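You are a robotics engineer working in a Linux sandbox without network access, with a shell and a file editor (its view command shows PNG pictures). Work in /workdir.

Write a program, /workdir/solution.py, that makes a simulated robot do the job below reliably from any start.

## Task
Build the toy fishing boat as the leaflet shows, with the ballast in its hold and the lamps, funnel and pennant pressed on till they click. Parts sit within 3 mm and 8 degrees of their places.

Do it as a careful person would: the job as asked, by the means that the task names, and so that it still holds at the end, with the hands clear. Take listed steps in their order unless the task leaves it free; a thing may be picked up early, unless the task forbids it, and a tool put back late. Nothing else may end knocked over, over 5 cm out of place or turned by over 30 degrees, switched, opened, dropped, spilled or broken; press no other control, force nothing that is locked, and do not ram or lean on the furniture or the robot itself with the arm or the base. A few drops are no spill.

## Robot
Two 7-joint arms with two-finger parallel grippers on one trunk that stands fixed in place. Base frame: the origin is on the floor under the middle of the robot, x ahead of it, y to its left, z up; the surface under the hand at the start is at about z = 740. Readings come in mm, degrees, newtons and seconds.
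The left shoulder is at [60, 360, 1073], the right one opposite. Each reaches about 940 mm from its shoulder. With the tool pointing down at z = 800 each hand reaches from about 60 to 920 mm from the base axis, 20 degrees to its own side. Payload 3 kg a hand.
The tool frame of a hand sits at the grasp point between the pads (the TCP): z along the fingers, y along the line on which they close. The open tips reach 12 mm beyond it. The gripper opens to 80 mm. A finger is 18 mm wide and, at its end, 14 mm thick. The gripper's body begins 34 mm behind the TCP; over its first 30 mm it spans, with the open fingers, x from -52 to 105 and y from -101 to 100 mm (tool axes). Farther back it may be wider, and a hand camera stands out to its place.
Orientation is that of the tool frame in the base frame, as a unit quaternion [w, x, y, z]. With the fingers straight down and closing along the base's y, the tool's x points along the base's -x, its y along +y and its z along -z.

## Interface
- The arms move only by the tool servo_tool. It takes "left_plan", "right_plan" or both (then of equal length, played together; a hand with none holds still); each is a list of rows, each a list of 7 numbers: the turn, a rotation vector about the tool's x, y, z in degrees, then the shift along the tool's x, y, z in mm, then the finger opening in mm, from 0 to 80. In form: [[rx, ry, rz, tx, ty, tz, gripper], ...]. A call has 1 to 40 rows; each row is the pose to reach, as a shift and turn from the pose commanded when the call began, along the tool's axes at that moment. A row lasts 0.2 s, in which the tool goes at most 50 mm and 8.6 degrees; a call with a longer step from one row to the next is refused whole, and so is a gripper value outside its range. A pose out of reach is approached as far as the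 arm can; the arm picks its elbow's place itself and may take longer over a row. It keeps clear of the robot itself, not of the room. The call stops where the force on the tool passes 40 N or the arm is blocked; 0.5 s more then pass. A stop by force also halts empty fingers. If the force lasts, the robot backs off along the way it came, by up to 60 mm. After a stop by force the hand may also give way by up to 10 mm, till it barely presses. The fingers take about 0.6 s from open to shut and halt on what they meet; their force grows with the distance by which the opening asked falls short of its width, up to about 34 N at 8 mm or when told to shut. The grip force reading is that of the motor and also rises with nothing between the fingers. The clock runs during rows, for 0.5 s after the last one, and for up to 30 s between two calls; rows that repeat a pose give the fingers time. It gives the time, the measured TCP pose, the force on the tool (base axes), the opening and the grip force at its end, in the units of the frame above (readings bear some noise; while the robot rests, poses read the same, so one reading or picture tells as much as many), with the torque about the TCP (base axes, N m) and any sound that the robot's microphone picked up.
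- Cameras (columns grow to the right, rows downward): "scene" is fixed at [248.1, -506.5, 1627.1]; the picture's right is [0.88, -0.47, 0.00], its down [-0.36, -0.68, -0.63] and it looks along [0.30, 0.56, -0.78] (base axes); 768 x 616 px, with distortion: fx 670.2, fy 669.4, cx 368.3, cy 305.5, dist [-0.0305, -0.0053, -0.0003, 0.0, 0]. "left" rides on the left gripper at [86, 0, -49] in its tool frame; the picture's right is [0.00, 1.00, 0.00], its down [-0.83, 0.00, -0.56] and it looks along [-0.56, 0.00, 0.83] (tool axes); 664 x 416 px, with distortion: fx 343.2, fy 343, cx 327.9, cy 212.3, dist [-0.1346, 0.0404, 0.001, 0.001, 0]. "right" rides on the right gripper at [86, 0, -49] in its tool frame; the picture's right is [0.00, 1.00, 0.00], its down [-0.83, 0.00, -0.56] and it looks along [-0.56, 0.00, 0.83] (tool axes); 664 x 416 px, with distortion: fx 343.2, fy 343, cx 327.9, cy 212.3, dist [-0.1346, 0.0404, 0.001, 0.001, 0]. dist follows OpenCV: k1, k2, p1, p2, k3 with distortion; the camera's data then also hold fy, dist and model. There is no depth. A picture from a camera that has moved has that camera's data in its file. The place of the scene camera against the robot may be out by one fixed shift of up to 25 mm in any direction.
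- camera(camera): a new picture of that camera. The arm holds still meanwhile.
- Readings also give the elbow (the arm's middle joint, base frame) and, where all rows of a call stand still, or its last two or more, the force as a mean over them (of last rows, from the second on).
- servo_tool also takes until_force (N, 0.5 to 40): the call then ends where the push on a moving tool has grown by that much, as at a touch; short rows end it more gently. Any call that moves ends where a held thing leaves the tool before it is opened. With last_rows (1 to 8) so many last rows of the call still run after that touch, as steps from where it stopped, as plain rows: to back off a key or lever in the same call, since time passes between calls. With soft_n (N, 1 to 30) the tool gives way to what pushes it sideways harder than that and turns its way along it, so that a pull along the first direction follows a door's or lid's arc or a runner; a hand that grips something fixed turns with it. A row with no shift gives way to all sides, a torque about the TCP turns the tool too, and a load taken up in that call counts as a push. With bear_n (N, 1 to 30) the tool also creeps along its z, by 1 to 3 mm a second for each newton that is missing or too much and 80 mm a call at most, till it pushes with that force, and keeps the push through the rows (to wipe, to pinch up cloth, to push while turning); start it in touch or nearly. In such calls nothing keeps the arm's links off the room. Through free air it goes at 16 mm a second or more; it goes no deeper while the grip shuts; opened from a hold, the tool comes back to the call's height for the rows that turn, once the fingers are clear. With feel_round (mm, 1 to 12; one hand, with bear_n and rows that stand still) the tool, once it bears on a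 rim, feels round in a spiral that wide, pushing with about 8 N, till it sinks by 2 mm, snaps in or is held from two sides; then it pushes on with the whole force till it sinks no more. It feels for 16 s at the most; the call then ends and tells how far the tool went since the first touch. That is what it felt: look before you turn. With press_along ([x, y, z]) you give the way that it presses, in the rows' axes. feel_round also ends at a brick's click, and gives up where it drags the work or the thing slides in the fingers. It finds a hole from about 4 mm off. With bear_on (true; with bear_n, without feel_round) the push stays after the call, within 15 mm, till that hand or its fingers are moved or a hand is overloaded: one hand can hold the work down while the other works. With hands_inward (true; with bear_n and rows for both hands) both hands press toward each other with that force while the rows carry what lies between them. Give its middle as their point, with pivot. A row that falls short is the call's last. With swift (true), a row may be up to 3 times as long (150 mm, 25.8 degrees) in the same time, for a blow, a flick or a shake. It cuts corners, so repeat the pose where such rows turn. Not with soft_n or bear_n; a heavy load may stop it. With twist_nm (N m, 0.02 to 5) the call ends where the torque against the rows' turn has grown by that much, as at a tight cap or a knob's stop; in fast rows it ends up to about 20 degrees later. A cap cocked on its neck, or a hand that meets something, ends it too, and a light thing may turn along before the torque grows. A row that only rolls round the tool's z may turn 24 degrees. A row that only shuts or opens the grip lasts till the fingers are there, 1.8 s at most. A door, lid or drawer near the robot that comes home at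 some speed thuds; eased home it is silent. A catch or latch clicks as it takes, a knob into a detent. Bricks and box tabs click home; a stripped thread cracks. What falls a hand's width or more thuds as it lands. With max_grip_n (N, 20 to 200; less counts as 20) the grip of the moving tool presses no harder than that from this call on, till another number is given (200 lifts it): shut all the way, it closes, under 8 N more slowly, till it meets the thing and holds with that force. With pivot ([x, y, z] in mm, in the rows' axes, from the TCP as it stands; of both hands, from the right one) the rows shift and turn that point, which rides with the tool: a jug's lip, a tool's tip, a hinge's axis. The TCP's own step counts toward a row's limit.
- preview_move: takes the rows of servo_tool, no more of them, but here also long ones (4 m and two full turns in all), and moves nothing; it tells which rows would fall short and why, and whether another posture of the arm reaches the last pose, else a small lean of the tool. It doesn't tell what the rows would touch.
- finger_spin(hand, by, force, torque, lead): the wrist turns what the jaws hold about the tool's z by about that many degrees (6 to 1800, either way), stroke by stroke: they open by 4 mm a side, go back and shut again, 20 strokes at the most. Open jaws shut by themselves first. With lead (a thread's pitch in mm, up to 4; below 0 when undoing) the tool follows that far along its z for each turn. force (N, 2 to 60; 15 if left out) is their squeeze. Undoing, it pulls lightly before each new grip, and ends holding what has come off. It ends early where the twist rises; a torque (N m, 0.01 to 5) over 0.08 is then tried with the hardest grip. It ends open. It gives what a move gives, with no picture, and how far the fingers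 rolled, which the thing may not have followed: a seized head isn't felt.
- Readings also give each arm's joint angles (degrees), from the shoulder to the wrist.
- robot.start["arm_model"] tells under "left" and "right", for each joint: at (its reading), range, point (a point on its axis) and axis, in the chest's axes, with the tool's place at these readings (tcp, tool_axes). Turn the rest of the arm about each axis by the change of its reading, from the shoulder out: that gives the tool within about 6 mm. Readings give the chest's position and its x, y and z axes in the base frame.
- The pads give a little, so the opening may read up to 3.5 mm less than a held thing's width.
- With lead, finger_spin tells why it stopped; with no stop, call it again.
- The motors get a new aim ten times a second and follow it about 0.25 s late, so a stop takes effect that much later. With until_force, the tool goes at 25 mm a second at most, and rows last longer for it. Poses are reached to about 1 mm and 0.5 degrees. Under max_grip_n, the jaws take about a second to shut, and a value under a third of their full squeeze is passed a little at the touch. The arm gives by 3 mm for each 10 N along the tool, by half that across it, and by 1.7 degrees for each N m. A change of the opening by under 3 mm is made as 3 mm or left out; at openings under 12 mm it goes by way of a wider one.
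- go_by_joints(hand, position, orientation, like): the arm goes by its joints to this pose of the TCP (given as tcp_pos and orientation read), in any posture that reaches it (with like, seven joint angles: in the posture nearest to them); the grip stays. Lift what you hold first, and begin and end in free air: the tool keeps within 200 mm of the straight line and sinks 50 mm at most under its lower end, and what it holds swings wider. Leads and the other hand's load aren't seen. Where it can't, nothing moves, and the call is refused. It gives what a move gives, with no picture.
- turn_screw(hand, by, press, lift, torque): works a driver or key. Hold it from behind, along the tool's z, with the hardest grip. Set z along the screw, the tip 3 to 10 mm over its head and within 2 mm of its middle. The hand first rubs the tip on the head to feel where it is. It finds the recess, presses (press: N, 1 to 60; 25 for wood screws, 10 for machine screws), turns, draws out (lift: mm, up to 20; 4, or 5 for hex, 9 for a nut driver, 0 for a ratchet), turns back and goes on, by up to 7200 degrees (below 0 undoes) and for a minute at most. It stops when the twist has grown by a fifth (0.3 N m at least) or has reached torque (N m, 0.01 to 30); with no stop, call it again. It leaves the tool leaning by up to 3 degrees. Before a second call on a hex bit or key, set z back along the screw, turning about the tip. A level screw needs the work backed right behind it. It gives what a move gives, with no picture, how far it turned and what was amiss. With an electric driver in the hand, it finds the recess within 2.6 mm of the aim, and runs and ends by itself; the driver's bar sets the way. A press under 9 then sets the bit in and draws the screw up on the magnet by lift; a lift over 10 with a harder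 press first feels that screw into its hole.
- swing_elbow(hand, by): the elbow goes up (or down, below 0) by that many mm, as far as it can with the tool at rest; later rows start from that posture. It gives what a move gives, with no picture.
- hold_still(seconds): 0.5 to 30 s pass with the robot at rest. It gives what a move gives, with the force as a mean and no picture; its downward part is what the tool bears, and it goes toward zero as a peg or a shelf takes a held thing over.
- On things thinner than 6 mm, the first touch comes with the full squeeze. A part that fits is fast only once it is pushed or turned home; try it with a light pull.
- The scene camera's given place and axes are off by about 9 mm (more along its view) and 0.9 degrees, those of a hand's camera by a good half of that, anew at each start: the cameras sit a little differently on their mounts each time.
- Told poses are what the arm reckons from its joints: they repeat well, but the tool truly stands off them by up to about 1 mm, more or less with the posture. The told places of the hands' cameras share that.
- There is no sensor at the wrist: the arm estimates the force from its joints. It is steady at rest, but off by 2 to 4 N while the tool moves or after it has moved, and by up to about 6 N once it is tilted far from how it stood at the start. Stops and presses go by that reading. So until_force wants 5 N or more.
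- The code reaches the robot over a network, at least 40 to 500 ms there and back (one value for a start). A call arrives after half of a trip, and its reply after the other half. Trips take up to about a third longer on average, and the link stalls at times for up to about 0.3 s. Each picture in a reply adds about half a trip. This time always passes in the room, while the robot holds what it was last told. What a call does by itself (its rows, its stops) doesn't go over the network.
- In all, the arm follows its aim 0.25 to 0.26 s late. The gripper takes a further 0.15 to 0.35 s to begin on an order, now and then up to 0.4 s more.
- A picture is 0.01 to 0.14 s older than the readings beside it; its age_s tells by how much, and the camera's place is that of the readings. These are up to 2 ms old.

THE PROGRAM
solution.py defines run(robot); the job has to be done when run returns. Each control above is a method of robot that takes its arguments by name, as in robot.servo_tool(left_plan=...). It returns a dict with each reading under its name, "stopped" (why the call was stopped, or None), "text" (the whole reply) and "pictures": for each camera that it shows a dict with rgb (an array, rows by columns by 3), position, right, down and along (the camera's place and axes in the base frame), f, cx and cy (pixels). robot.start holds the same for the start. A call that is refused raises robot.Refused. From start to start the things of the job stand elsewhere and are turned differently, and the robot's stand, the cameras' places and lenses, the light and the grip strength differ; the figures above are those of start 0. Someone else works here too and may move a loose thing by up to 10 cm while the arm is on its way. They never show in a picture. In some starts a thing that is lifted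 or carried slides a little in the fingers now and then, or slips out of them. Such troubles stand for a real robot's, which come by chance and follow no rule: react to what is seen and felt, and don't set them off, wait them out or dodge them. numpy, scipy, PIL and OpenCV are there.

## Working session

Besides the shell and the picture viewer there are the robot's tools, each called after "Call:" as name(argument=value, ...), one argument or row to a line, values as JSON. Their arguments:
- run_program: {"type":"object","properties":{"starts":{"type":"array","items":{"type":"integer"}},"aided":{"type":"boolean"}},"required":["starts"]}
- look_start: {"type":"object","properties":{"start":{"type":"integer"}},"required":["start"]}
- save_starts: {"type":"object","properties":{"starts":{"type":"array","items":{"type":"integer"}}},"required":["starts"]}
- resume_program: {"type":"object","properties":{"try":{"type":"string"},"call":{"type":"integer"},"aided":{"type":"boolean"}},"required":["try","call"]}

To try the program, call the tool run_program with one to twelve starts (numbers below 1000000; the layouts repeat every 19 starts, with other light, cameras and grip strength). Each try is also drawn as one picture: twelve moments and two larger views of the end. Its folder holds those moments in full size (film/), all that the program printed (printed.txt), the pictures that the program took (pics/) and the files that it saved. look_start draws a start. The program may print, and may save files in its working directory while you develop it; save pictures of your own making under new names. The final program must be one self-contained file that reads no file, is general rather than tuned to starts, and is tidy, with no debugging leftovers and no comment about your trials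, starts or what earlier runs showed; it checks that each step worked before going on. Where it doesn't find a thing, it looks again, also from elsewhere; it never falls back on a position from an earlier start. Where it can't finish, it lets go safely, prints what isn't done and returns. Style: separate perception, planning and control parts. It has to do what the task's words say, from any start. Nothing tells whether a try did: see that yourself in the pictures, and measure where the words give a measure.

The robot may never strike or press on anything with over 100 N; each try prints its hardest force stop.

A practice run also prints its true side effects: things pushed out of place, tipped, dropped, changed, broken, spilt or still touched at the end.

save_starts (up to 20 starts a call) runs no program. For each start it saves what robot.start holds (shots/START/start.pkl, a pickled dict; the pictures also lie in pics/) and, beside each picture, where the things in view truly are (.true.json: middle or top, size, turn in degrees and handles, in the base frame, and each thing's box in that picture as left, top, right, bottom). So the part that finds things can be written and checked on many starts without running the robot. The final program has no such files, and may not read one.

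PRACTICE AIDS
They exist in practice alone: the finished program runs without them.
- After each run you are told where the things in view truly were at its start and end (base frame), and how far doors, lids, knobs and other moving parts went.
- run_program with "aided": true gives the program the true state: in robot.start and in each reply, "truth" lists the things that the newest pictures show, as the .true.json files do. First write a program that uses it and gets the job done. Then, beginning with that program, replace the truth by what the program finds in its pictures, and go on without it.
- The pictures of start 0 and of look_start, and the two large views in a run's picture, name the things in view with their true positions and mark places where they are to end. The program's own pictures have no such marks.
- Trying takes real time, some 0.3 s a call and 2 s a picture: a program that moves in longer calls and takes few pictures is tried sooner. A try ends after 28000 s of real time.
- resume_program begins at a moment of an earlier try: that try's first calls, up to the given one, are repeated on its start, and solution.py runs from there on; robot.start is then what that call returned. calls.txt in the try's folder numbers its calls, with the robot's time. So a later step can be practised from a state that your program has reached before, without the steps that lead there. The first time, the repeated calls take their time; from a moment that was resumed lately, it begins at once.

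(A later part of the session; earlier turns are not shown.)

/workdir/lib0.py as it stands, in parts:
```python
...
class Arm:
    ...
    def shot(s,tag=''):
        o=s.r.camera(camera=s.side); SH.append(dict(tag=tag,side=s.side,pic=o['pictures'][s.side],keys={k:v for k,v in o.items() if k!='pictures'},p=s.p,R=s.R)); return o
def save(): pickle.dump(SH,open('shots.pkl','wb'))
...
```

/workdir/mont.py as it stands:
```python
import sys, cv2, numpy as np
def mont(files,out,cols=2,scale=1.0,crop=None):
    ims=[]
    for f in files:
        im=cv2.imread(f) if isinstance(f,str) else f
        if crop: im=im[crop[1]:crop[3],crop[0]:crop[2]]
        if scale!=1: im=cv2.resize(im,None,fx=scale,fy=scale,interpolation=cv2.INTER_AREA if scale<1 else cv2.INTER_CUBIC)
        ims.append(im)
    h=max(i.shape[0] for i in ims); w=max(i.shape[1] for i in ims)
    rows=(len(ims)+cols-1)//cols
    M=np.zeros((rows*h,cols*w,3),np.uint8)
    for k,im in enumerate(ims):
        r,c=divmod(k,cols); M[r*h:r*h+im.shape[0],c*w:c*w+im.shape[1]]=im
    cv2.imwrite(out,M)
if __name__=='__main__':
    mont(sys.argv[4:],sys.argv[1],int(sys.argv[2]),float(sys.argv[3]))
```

View /workdir/v/a.png

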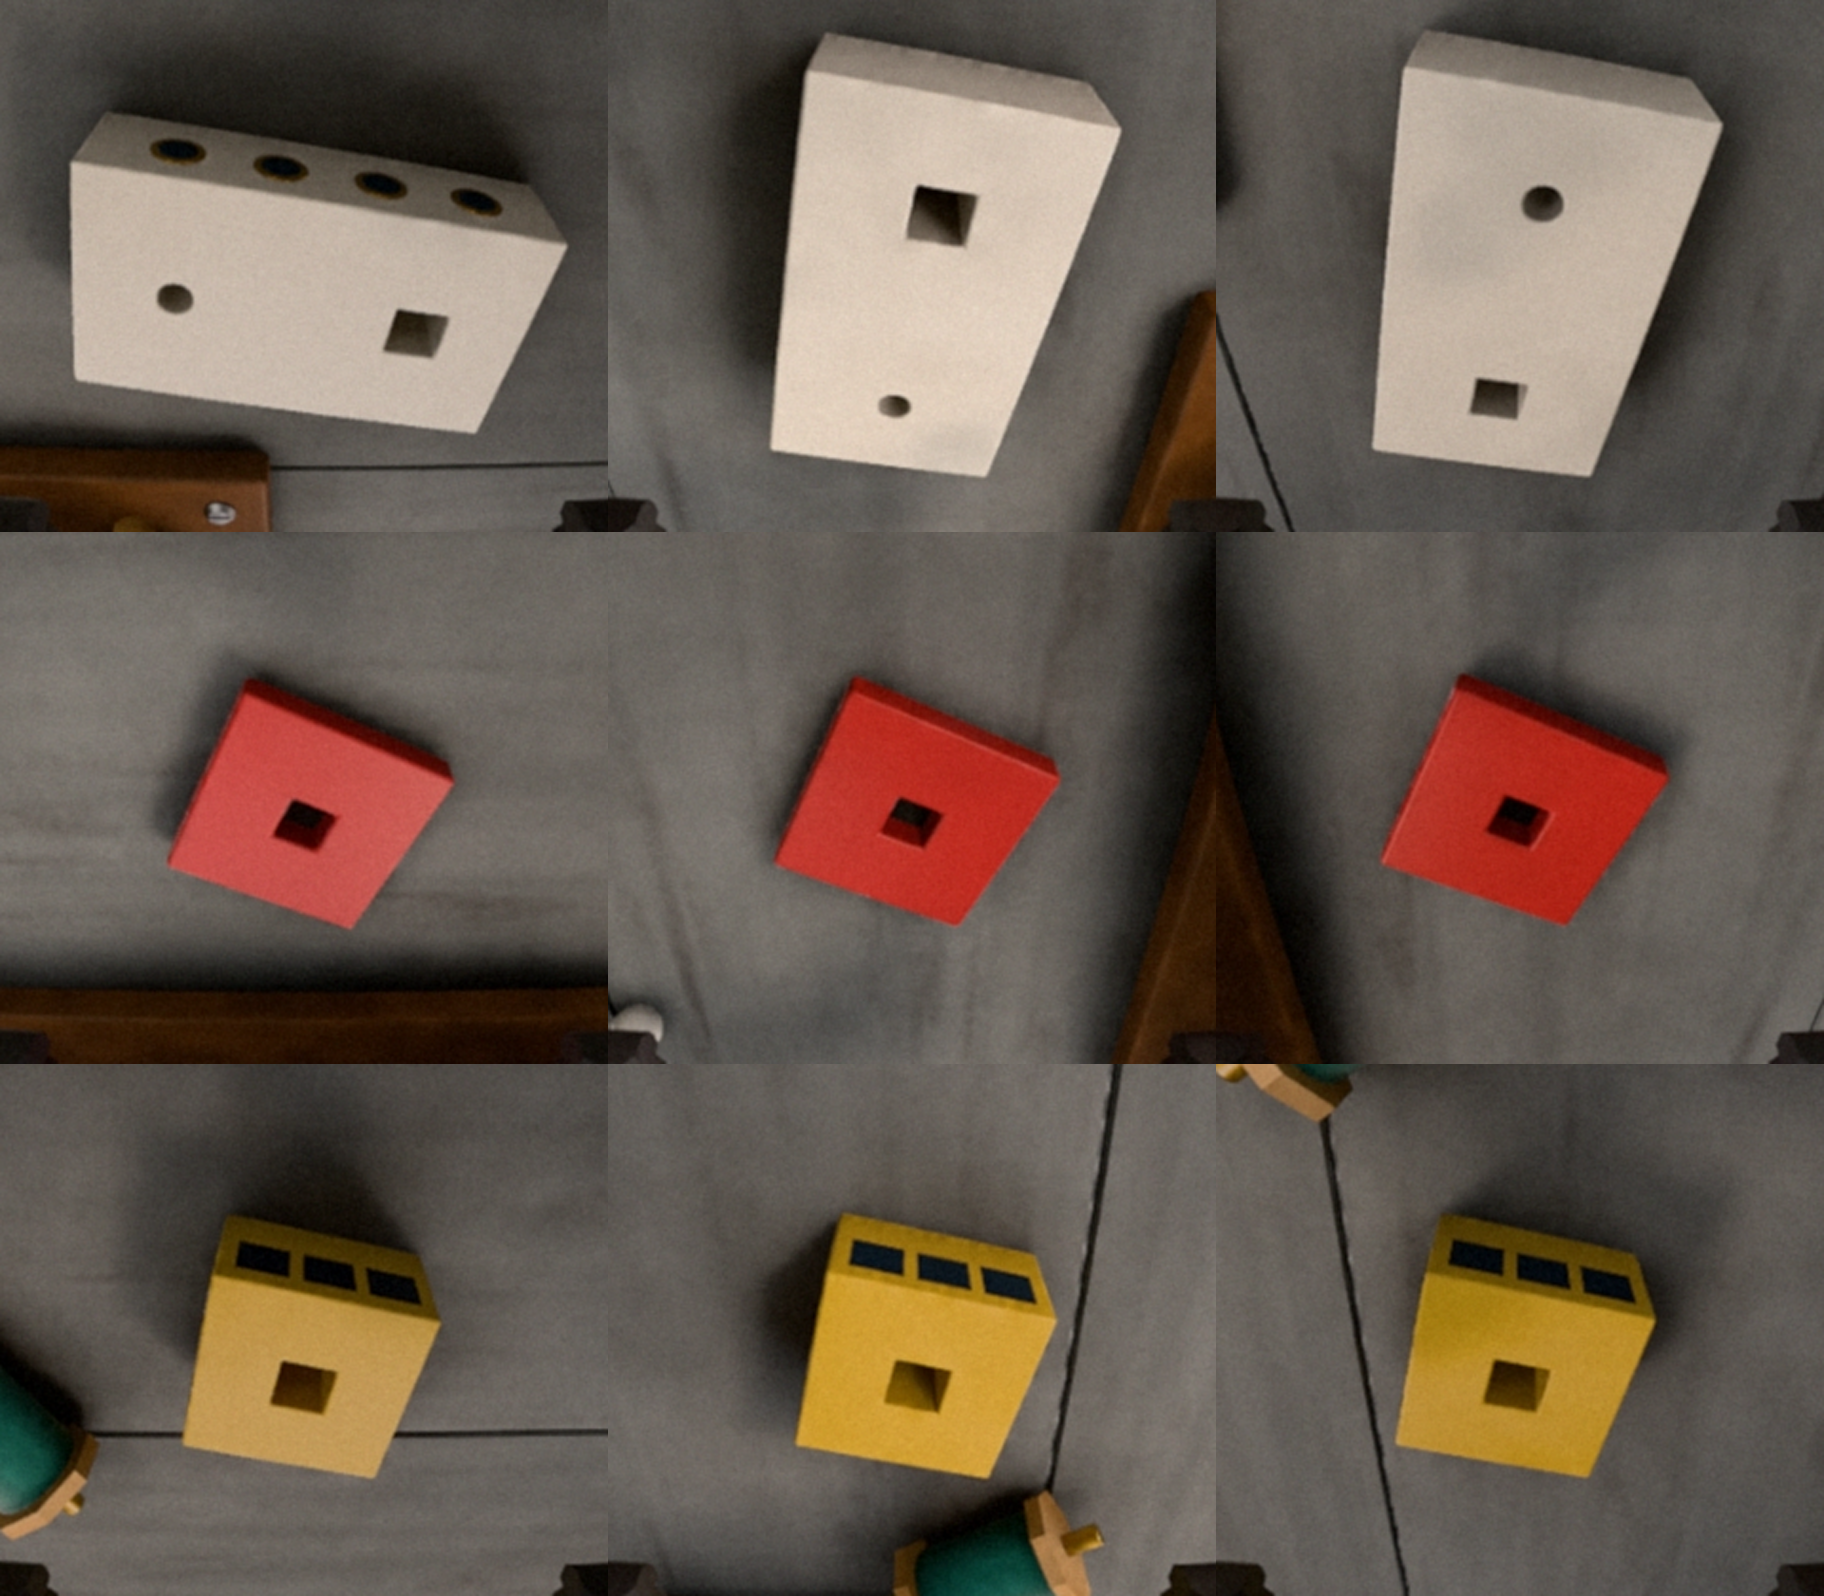

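View /workdir/v/b.png

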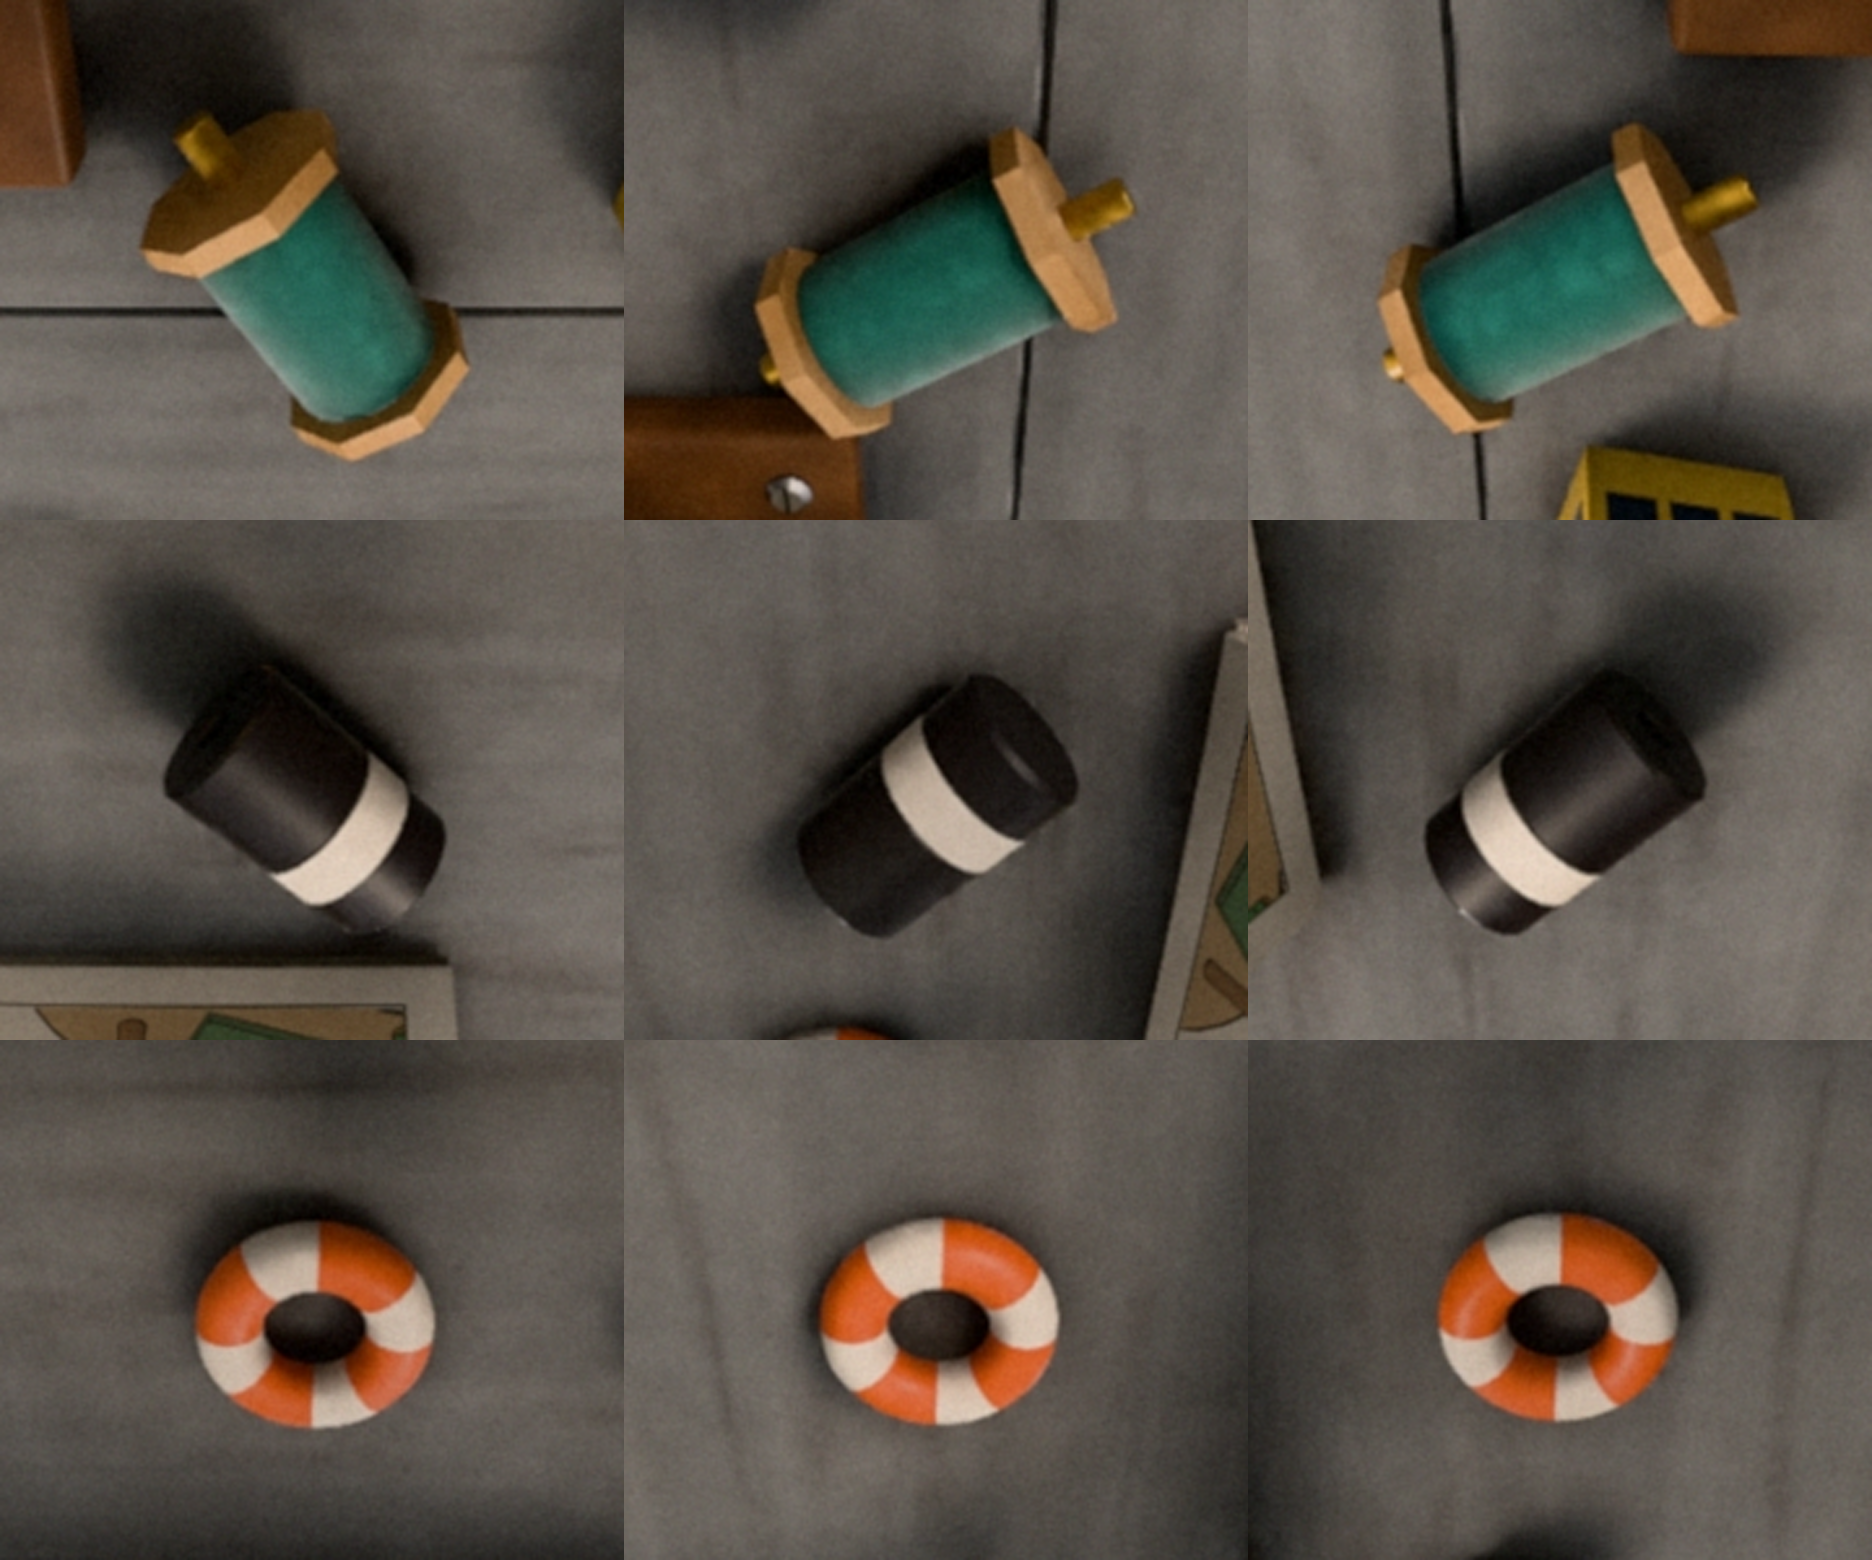

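View /workdir/v/c.png

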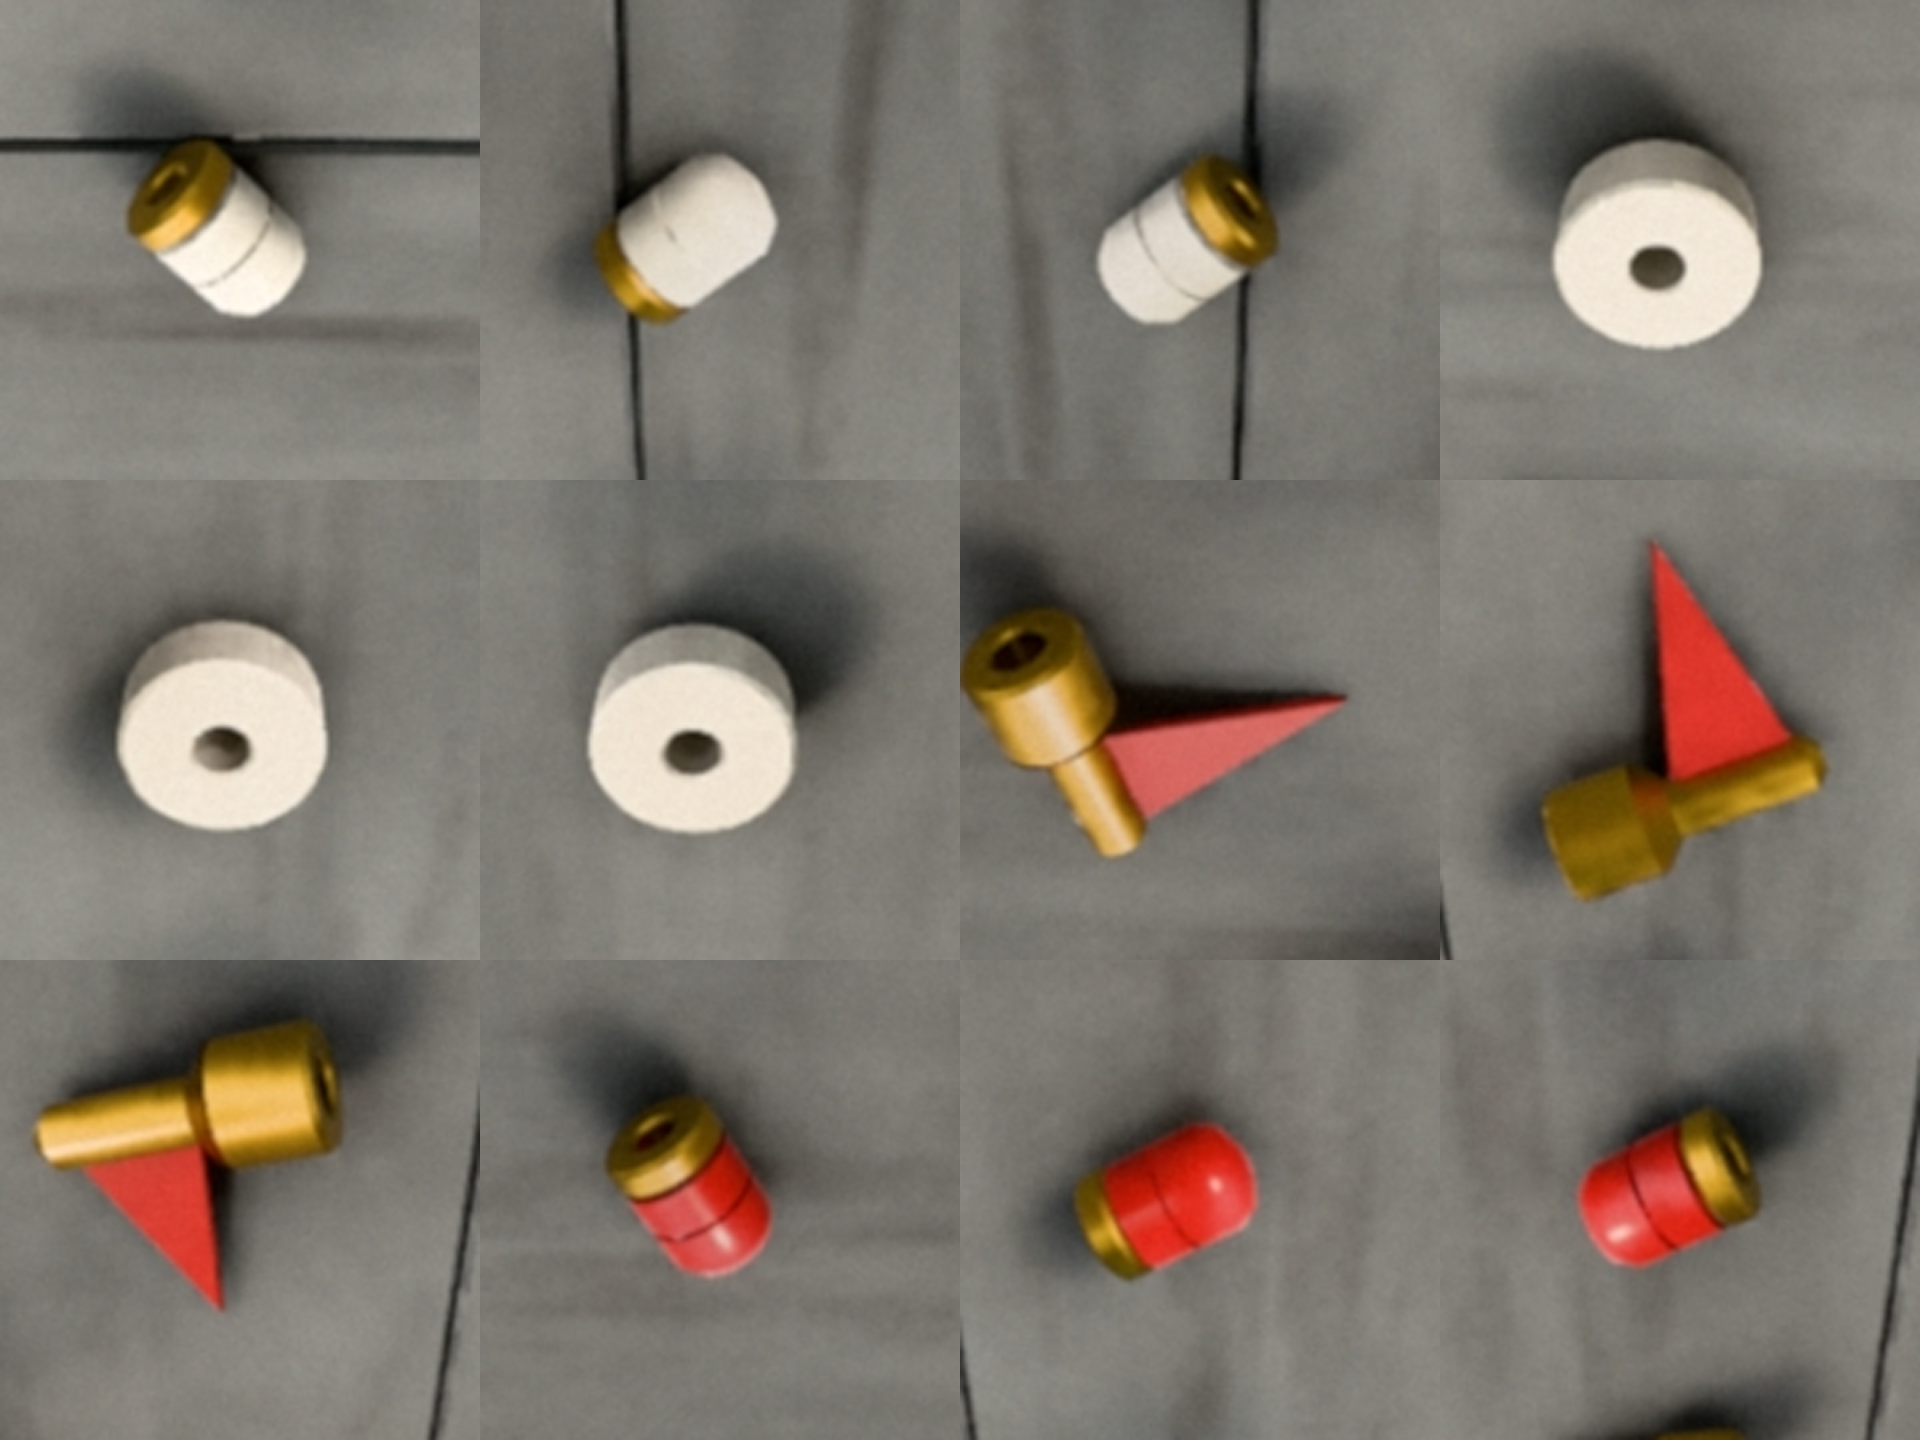

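View /workdir/v/d.png

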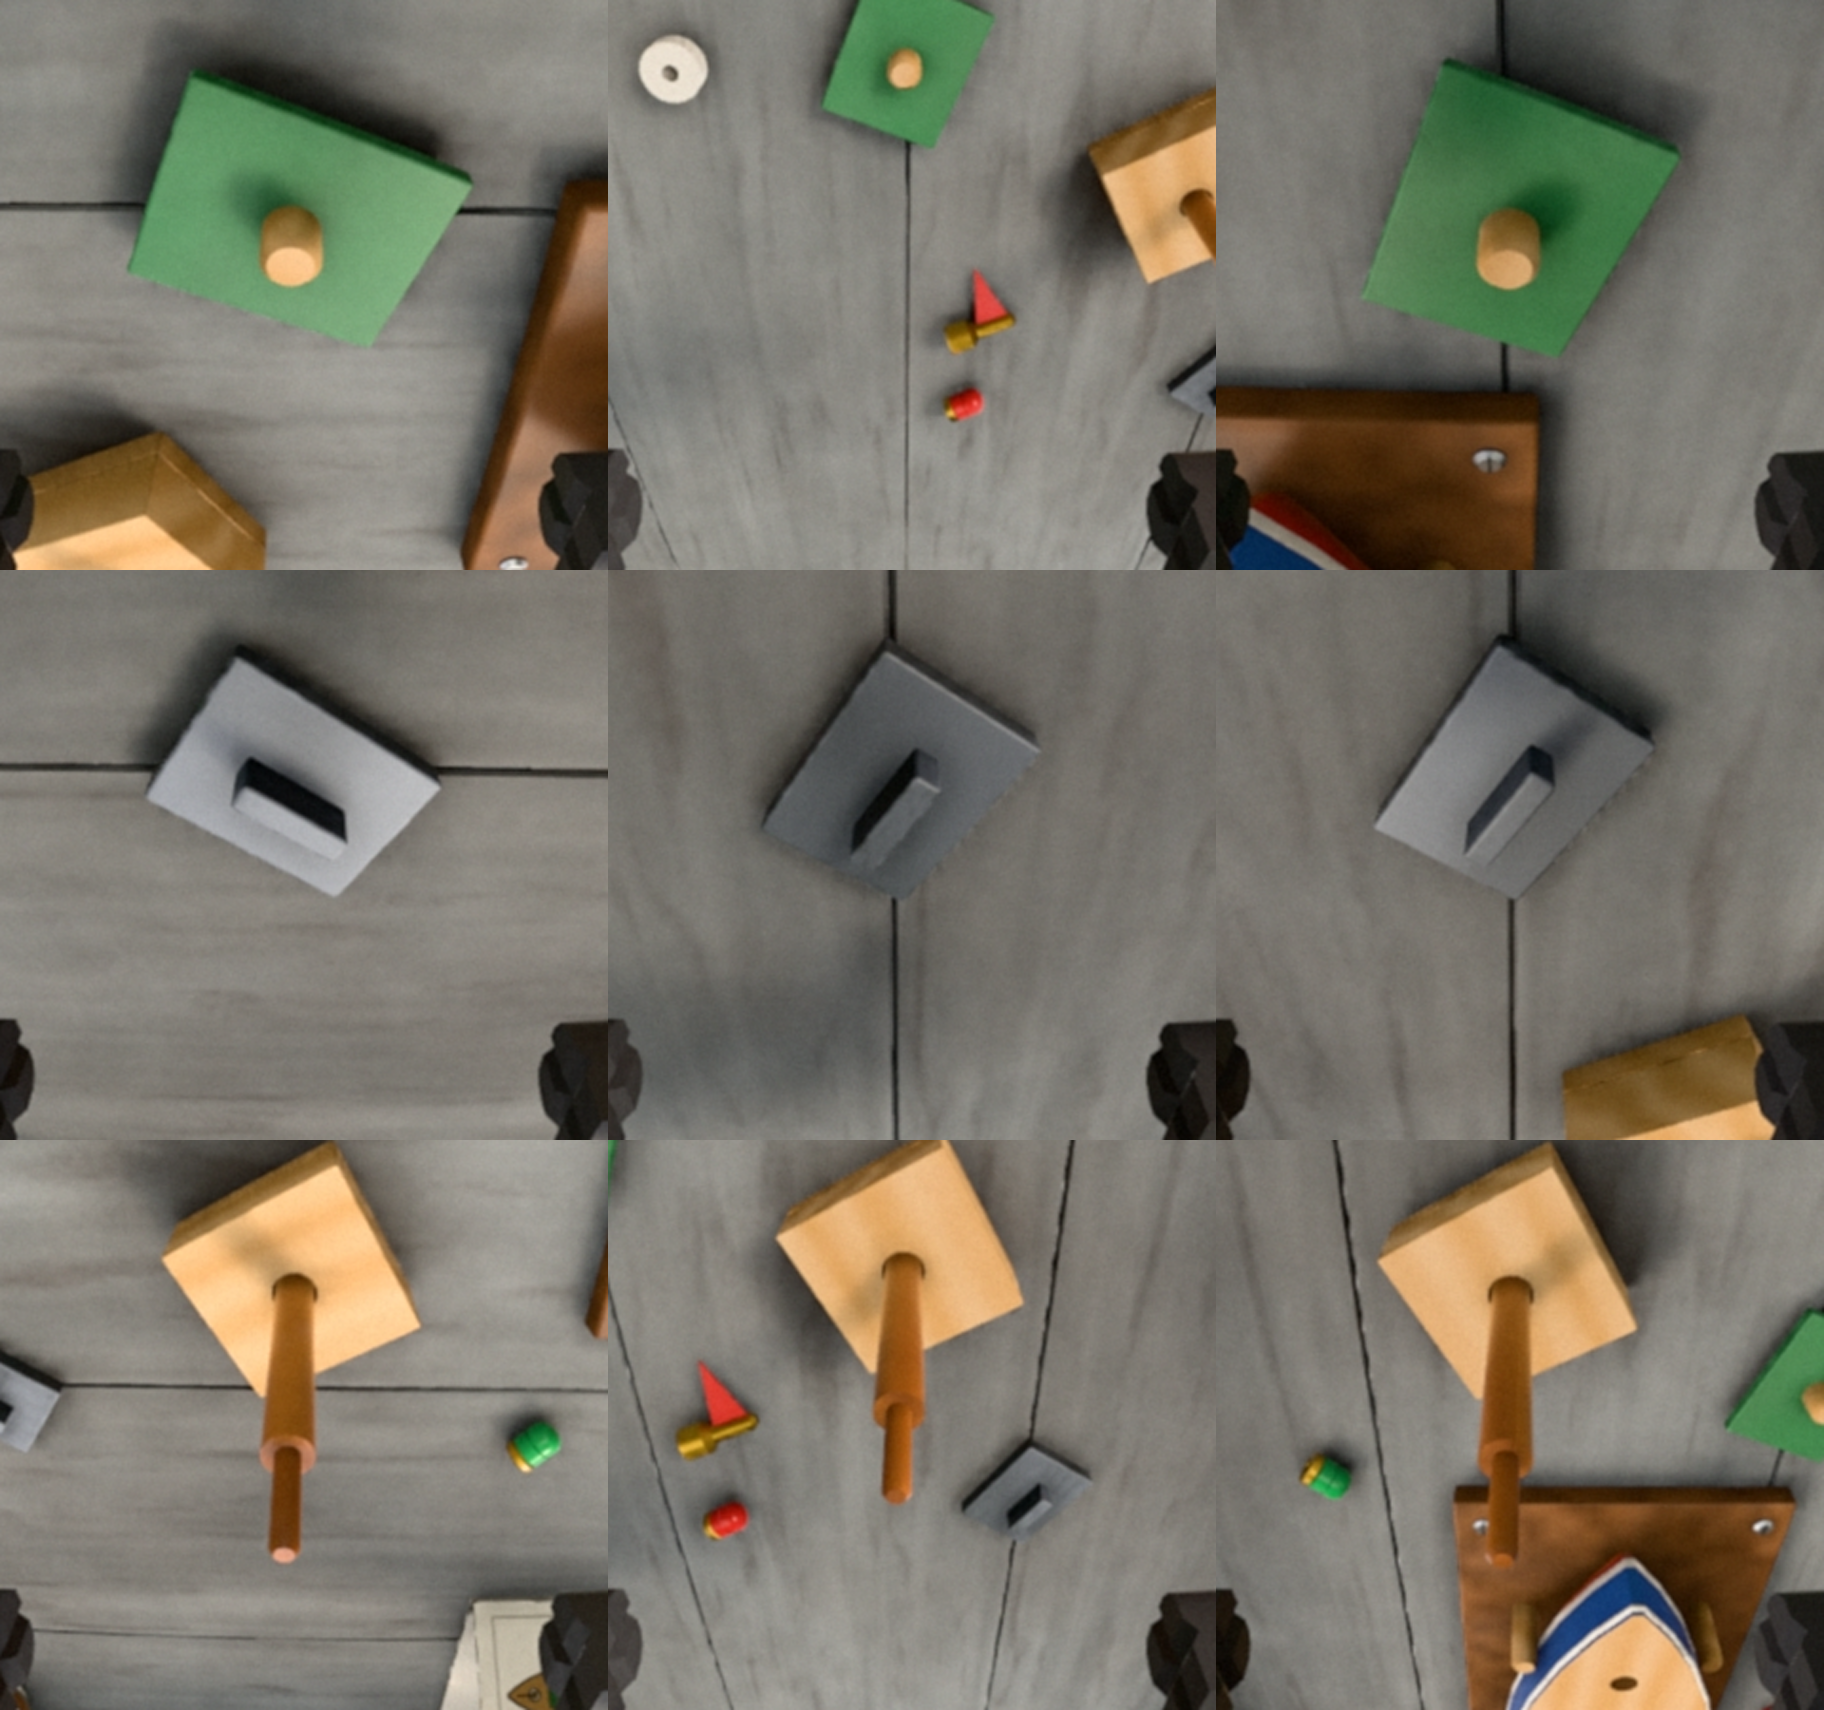

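```bash
cd /workdir; cat > geo0.py <<'E'
import cv2,pickle,numpy as np
from scipy.spatial.transform import Rotation as Rot
def proj(pic,P,corr=None):
    Rm=np.array([pic['right'],pic['down'],pic['along']]); u,_,vt=np.linalg.svd(Rm); Rm=u@vt
    q=(P-pic['position'])@Rm.T
    if corr is not None: q=(q-corr[:3])@Rot.from_rotvec(corr[3:],degrees=True).as_matrix()
    x=q[...,0]/q[...,2]; y=q[...,1]/q[...,2]; r2=x*x+y*y
    k1,k2,p1,p2,k3=pic['dist']; d=1+r2*(k1+r2*(k2+r2*k3))
    xd=x*d+2*p1*x*y+p2*(r2+2*x*x); yd=y*d+p1*(r2+2*y*y)+2*p2*x*y
    return np.stack([pic['f']*xd+pic['cx'],pic['fy']*yd+pic['cy']],-1)
def ortho(pic,x0,x1,y0,y1,z,res,corr=None):
    ys=np.arange(y0,y1,res); xs=np.arange(x0,x1,res)
    Y,X=np.meshgrid(ys,xs); uv=proj(pic,np.stack([X,Y,np.full_like(X,z)],-1),corr).astype(np.float32)
    return cv2.remap(np.ascontiguousarray(pic['rgb'][:,:,::-1]),uv[...,0],uv[...,1],cv2.INTER_CUBIC)
E
python3 - <<'E'
from geo0 import *
from mont import mont
S=pickle.load(open('runs/005_start0/shots.pkl','rb'))
ims=[]
for i in (0,8,1,5):
    im=ortho(S[i]['pic'],540.,680.,-90.,290.,798,0.25)
    for y in range(-80,290,20): cv2.line(im,((y+90)*4,0),((y+90)*4,10),(0,255,255),1); cv2.putText(im,str(100-y),((y+90)*4-10,22),0,0.4,(0,255,255))
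    for x in range(550,680,10): cv2.line(im,(0,(x-540)*4),(10,(x-540)*4),(0,255,255),1); cv2.putText(im,str(x-610),(12,(x-540)*4+4),0,0.4,(0,255,255))
    ims.append(im)
mont(ims[:3],'v/a.png',1,1)
S2=pickle.load(open('runs/004_start0/shots.pkl','rb'))
def c(im,x):
    im=im[:,:,::-1][300:416,x:x+170].astype(float); return (255*(im/255)**0.5).astype(np.uint8)
mont([c(S2[0]['pic']['rgb'],100),c(S2[0]['pic']['rgb'],420),c(S[58]['pic']['rgb'],80),c(S[58]['pic']['rgb'],420)],'v/b.png',2,5)
for s in range(19):
    st=pickle.load(open(f'shots/{s}/start.pkl','rb'))
    print(s,st['arm_model']['left']['point'][0],st['arm_model']['right']['point'][0],[(c,p['rgb'].shape,p['f'],p['cx'],p['cy'],list(p['dist'][:2])) for c,p in st['pictures'].items() if c!='scene'])
E
```

```text
0 [60.0, 360.0, 0.0] [60.0, -360.0, 0.0] [('right', (416, 664, 3), 343.2, 327.9, 212.3, [np.float64(-0.1346), np.float64(0.0404)]), ('left', (416, 664, 3), 343.2, 327.9, 212.3, [np.float64(-0.1346), np.float64(0.0404)])]
1 [60.0, 360.0, 0.0] [60.0, -360.0, 0.0] [('right', (416, 664, 3), 343.2, 327.9, 212.3, [np.float64(-0.1346), np.float64(0.0404)]), ('left', (416, 664, 3), 343.2, 327.9, 212.3, [np.float64(-0.1346), np.float64(0.0404)])]
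2 [60.0, 360.0, 0.0] [60.0, -360.0, 0.0] [('right', (416, 664, 3), 343.2, 327.9, 212.3, [np.float64(-0.1346), np.float64(0.0404)]), ('left', (416, 664, 3), 343.2, 327.9, 212.3, [np.float64(-0.1346), np.float64(0.0404)])]
3 [60.0, 360.0, 0.0] [60.0, -360.0, 0.0] [('right', (416, 664, 3), 343.2, 327.9, 212.3, [np.float64(-0.1346), np.float64(0.0404)]), ('left', (416, 664, 3), 343.2, 327.9, 212.3, [np.float64(-0.1346), np.float64(0.0404)])]
4 [60.0, 360.0, 0.0] [60.0, -360.0, 0.0] [('right', (416, 664, 3), 343.2, 327.9, 212.3, [np.float64(-0.1346), np.float64(0.0404)]), ('left', (416, 664, 3), 343.2, 327.9, 212.3, [np.float64(-0.1346), np.float64(0.0404)])]
5 [60.0, 360.0, 0.0] [60.0, -360.0, 0.0] [('right', (416, 664, 3), 343.2, 327.9, 212.3, [np.float64(-0.1346), np.float64(0.0404)]), ('left', (416, 664, 3), 343.2, 327.9, 212.3, [np.float64(-0.1346), np.float64(0.0404)])]
6 [60.0, 360.0, 0.0] [60.0, -360.0, 0.0] [('right', (416, 664, 3), 343.2, 327.9, 212.3, [np.float64(-0.1346), np.float64(0.0404)]), ('left', (416, 664, 3), 343.2, 327.9, 212.3, [np.float64(-0.1346), np.float64(0.0404)])]
7 [60.0, 360.0, 0.0] [60.0, -360.0, 0.0] [('right', (416, 664, 3), 343.2, 327.9, 212.3, [np.float64(-0.1346), np.float64(0.0404)]), ('left', (416, 664, 3), 343.2, 327.9, 212.3, [np.float64(-0.1346), np.float64(0.0404)])]
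8 [60.0, 360.0, 0.0] [60.0, -360.0, 0.0] [('right', (416, 664, 3), 343.2, 327.9, 212.3, [np.float64(-0.1346), np.float64(0.0404)]), ('left', (416, 664, 3), 343.2, 327.9, 212.3, [np.float64(-0.1346), np.float64(0.0404)])]
9 [60.0, 360.0, 0.0] [60.0, -360.0, 0.0] [('right', (416, 664, 3), 343.2, 327.9, 212.3, [np.float64(-0.1346), np.float64(0.0404)]), ('left', (416, 664, 3), 343.2, 327.9, 212.3, [np.float64(-0.1346), np.float64(0.0404)])]
10 [60.0, 360.0, 0.0] [60.0, -360.0, 0.0] [('right', (416, 664, 3), 343.2, 327.9, 212.3, [np.float64(-0.1346), np.float64(0.0404)]), ('left', (416, 664, 3), 343.2, 327.9, 212.3, [np.float64(-0.1346), np.float64(0.0404)])]
11 [60.0, 360.0, 0.0] [60.0, -360.0, 0.0] [('right', (416, 664, 3), 343.2, 327.9, 212.3, [np.float64(-0.1346), np.float64(0.0404)]), ('left', (416, 664, 3), 343.2, 327.9, 212.3, [np.float64(-0.1346), np.float64(0.0404)])]
12 [60.0, 360.0, 0.0] [60.0, -360.0, 0.0] [('right', (416, 664, 3), 343.2, 327.9, 212.3, [np.float64(-0.1346), np.float64(0.0404)]), ('left', (416, 664, 3), 343.2, 327.9, 212.3, [np.float64(-0.1346), np.float64(0.0404)])]
13 [60.0, 360.0, 0.0] [60.0, -360.0, 0.0] [('right', (416, 664, 3), 343.2, 327.9, 212.3, [np.float64(-0.1346), np.float64(0.0404)]), ('left', (416, 664, 3), 343.2, 327.9, 212.3, [np.float64(-0.1346), np.float64(0.0404)])]
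14 [60.0, 360.0, 0.0] [60.0, -360.0, 0.0] [('right', (416, 664, 3), 343.2, 327.9, 212.3, [np.float64(-0.1346), np.float64(0.0404)]), ('left', (416, 664, 3), 343.2, 327.9, 212.3, [np.float64(-0.1346), np.float64(0.0404)])]
15 [60.0, 360.0, 0.0] [60.0, -360.0, 0.0] [('right', (416, 664, 3), 343.2, 327.9, 212.3, [np.float64(-0.1346), np.float64(0.0404)]), ('left', (416, 664, 3), 343.2, 327.9, 212.3, [np.float64(-0.1346), np.float64(0.0404)])]
16 [60.0, 360.0, 0.0] [60.0, -360.0, 0.0] [('right', (416, 664, 3), 343.2, 327.9, 212.3, [np.float64(-0.1346), np.float64(0.0404)]), ('left', (416, 664, 3), 343.2, 327.9, 212.3, [np.float64(-0.1346), np.float64(0.0404)])]
17 [60.0, 360.0, 0.0] [60.0, -360.0, 0.0] [('right', (416, 664, 3), 343.2, 327.9, 212.3, [np.float64(-0.1346), np.float64(0.0404)]), ('left', (416, 664, 3), 343.2, 327.9, 212.3, [np.float64(-0.1346), np.float64(0.0404)])]
18 [60.0, 360.0, 0.0] [60.0, -360.0, 0.0] [('right', (416, 664, 3), 343.2, 327.9, 212.3, [np.float64(-0.1346), np.float64(0.0404)]), ('left', (416, 664, 3), 343.2, 327.9, 212.3, [np.float64(-0.1346), np.float64(0.0404)])]
```

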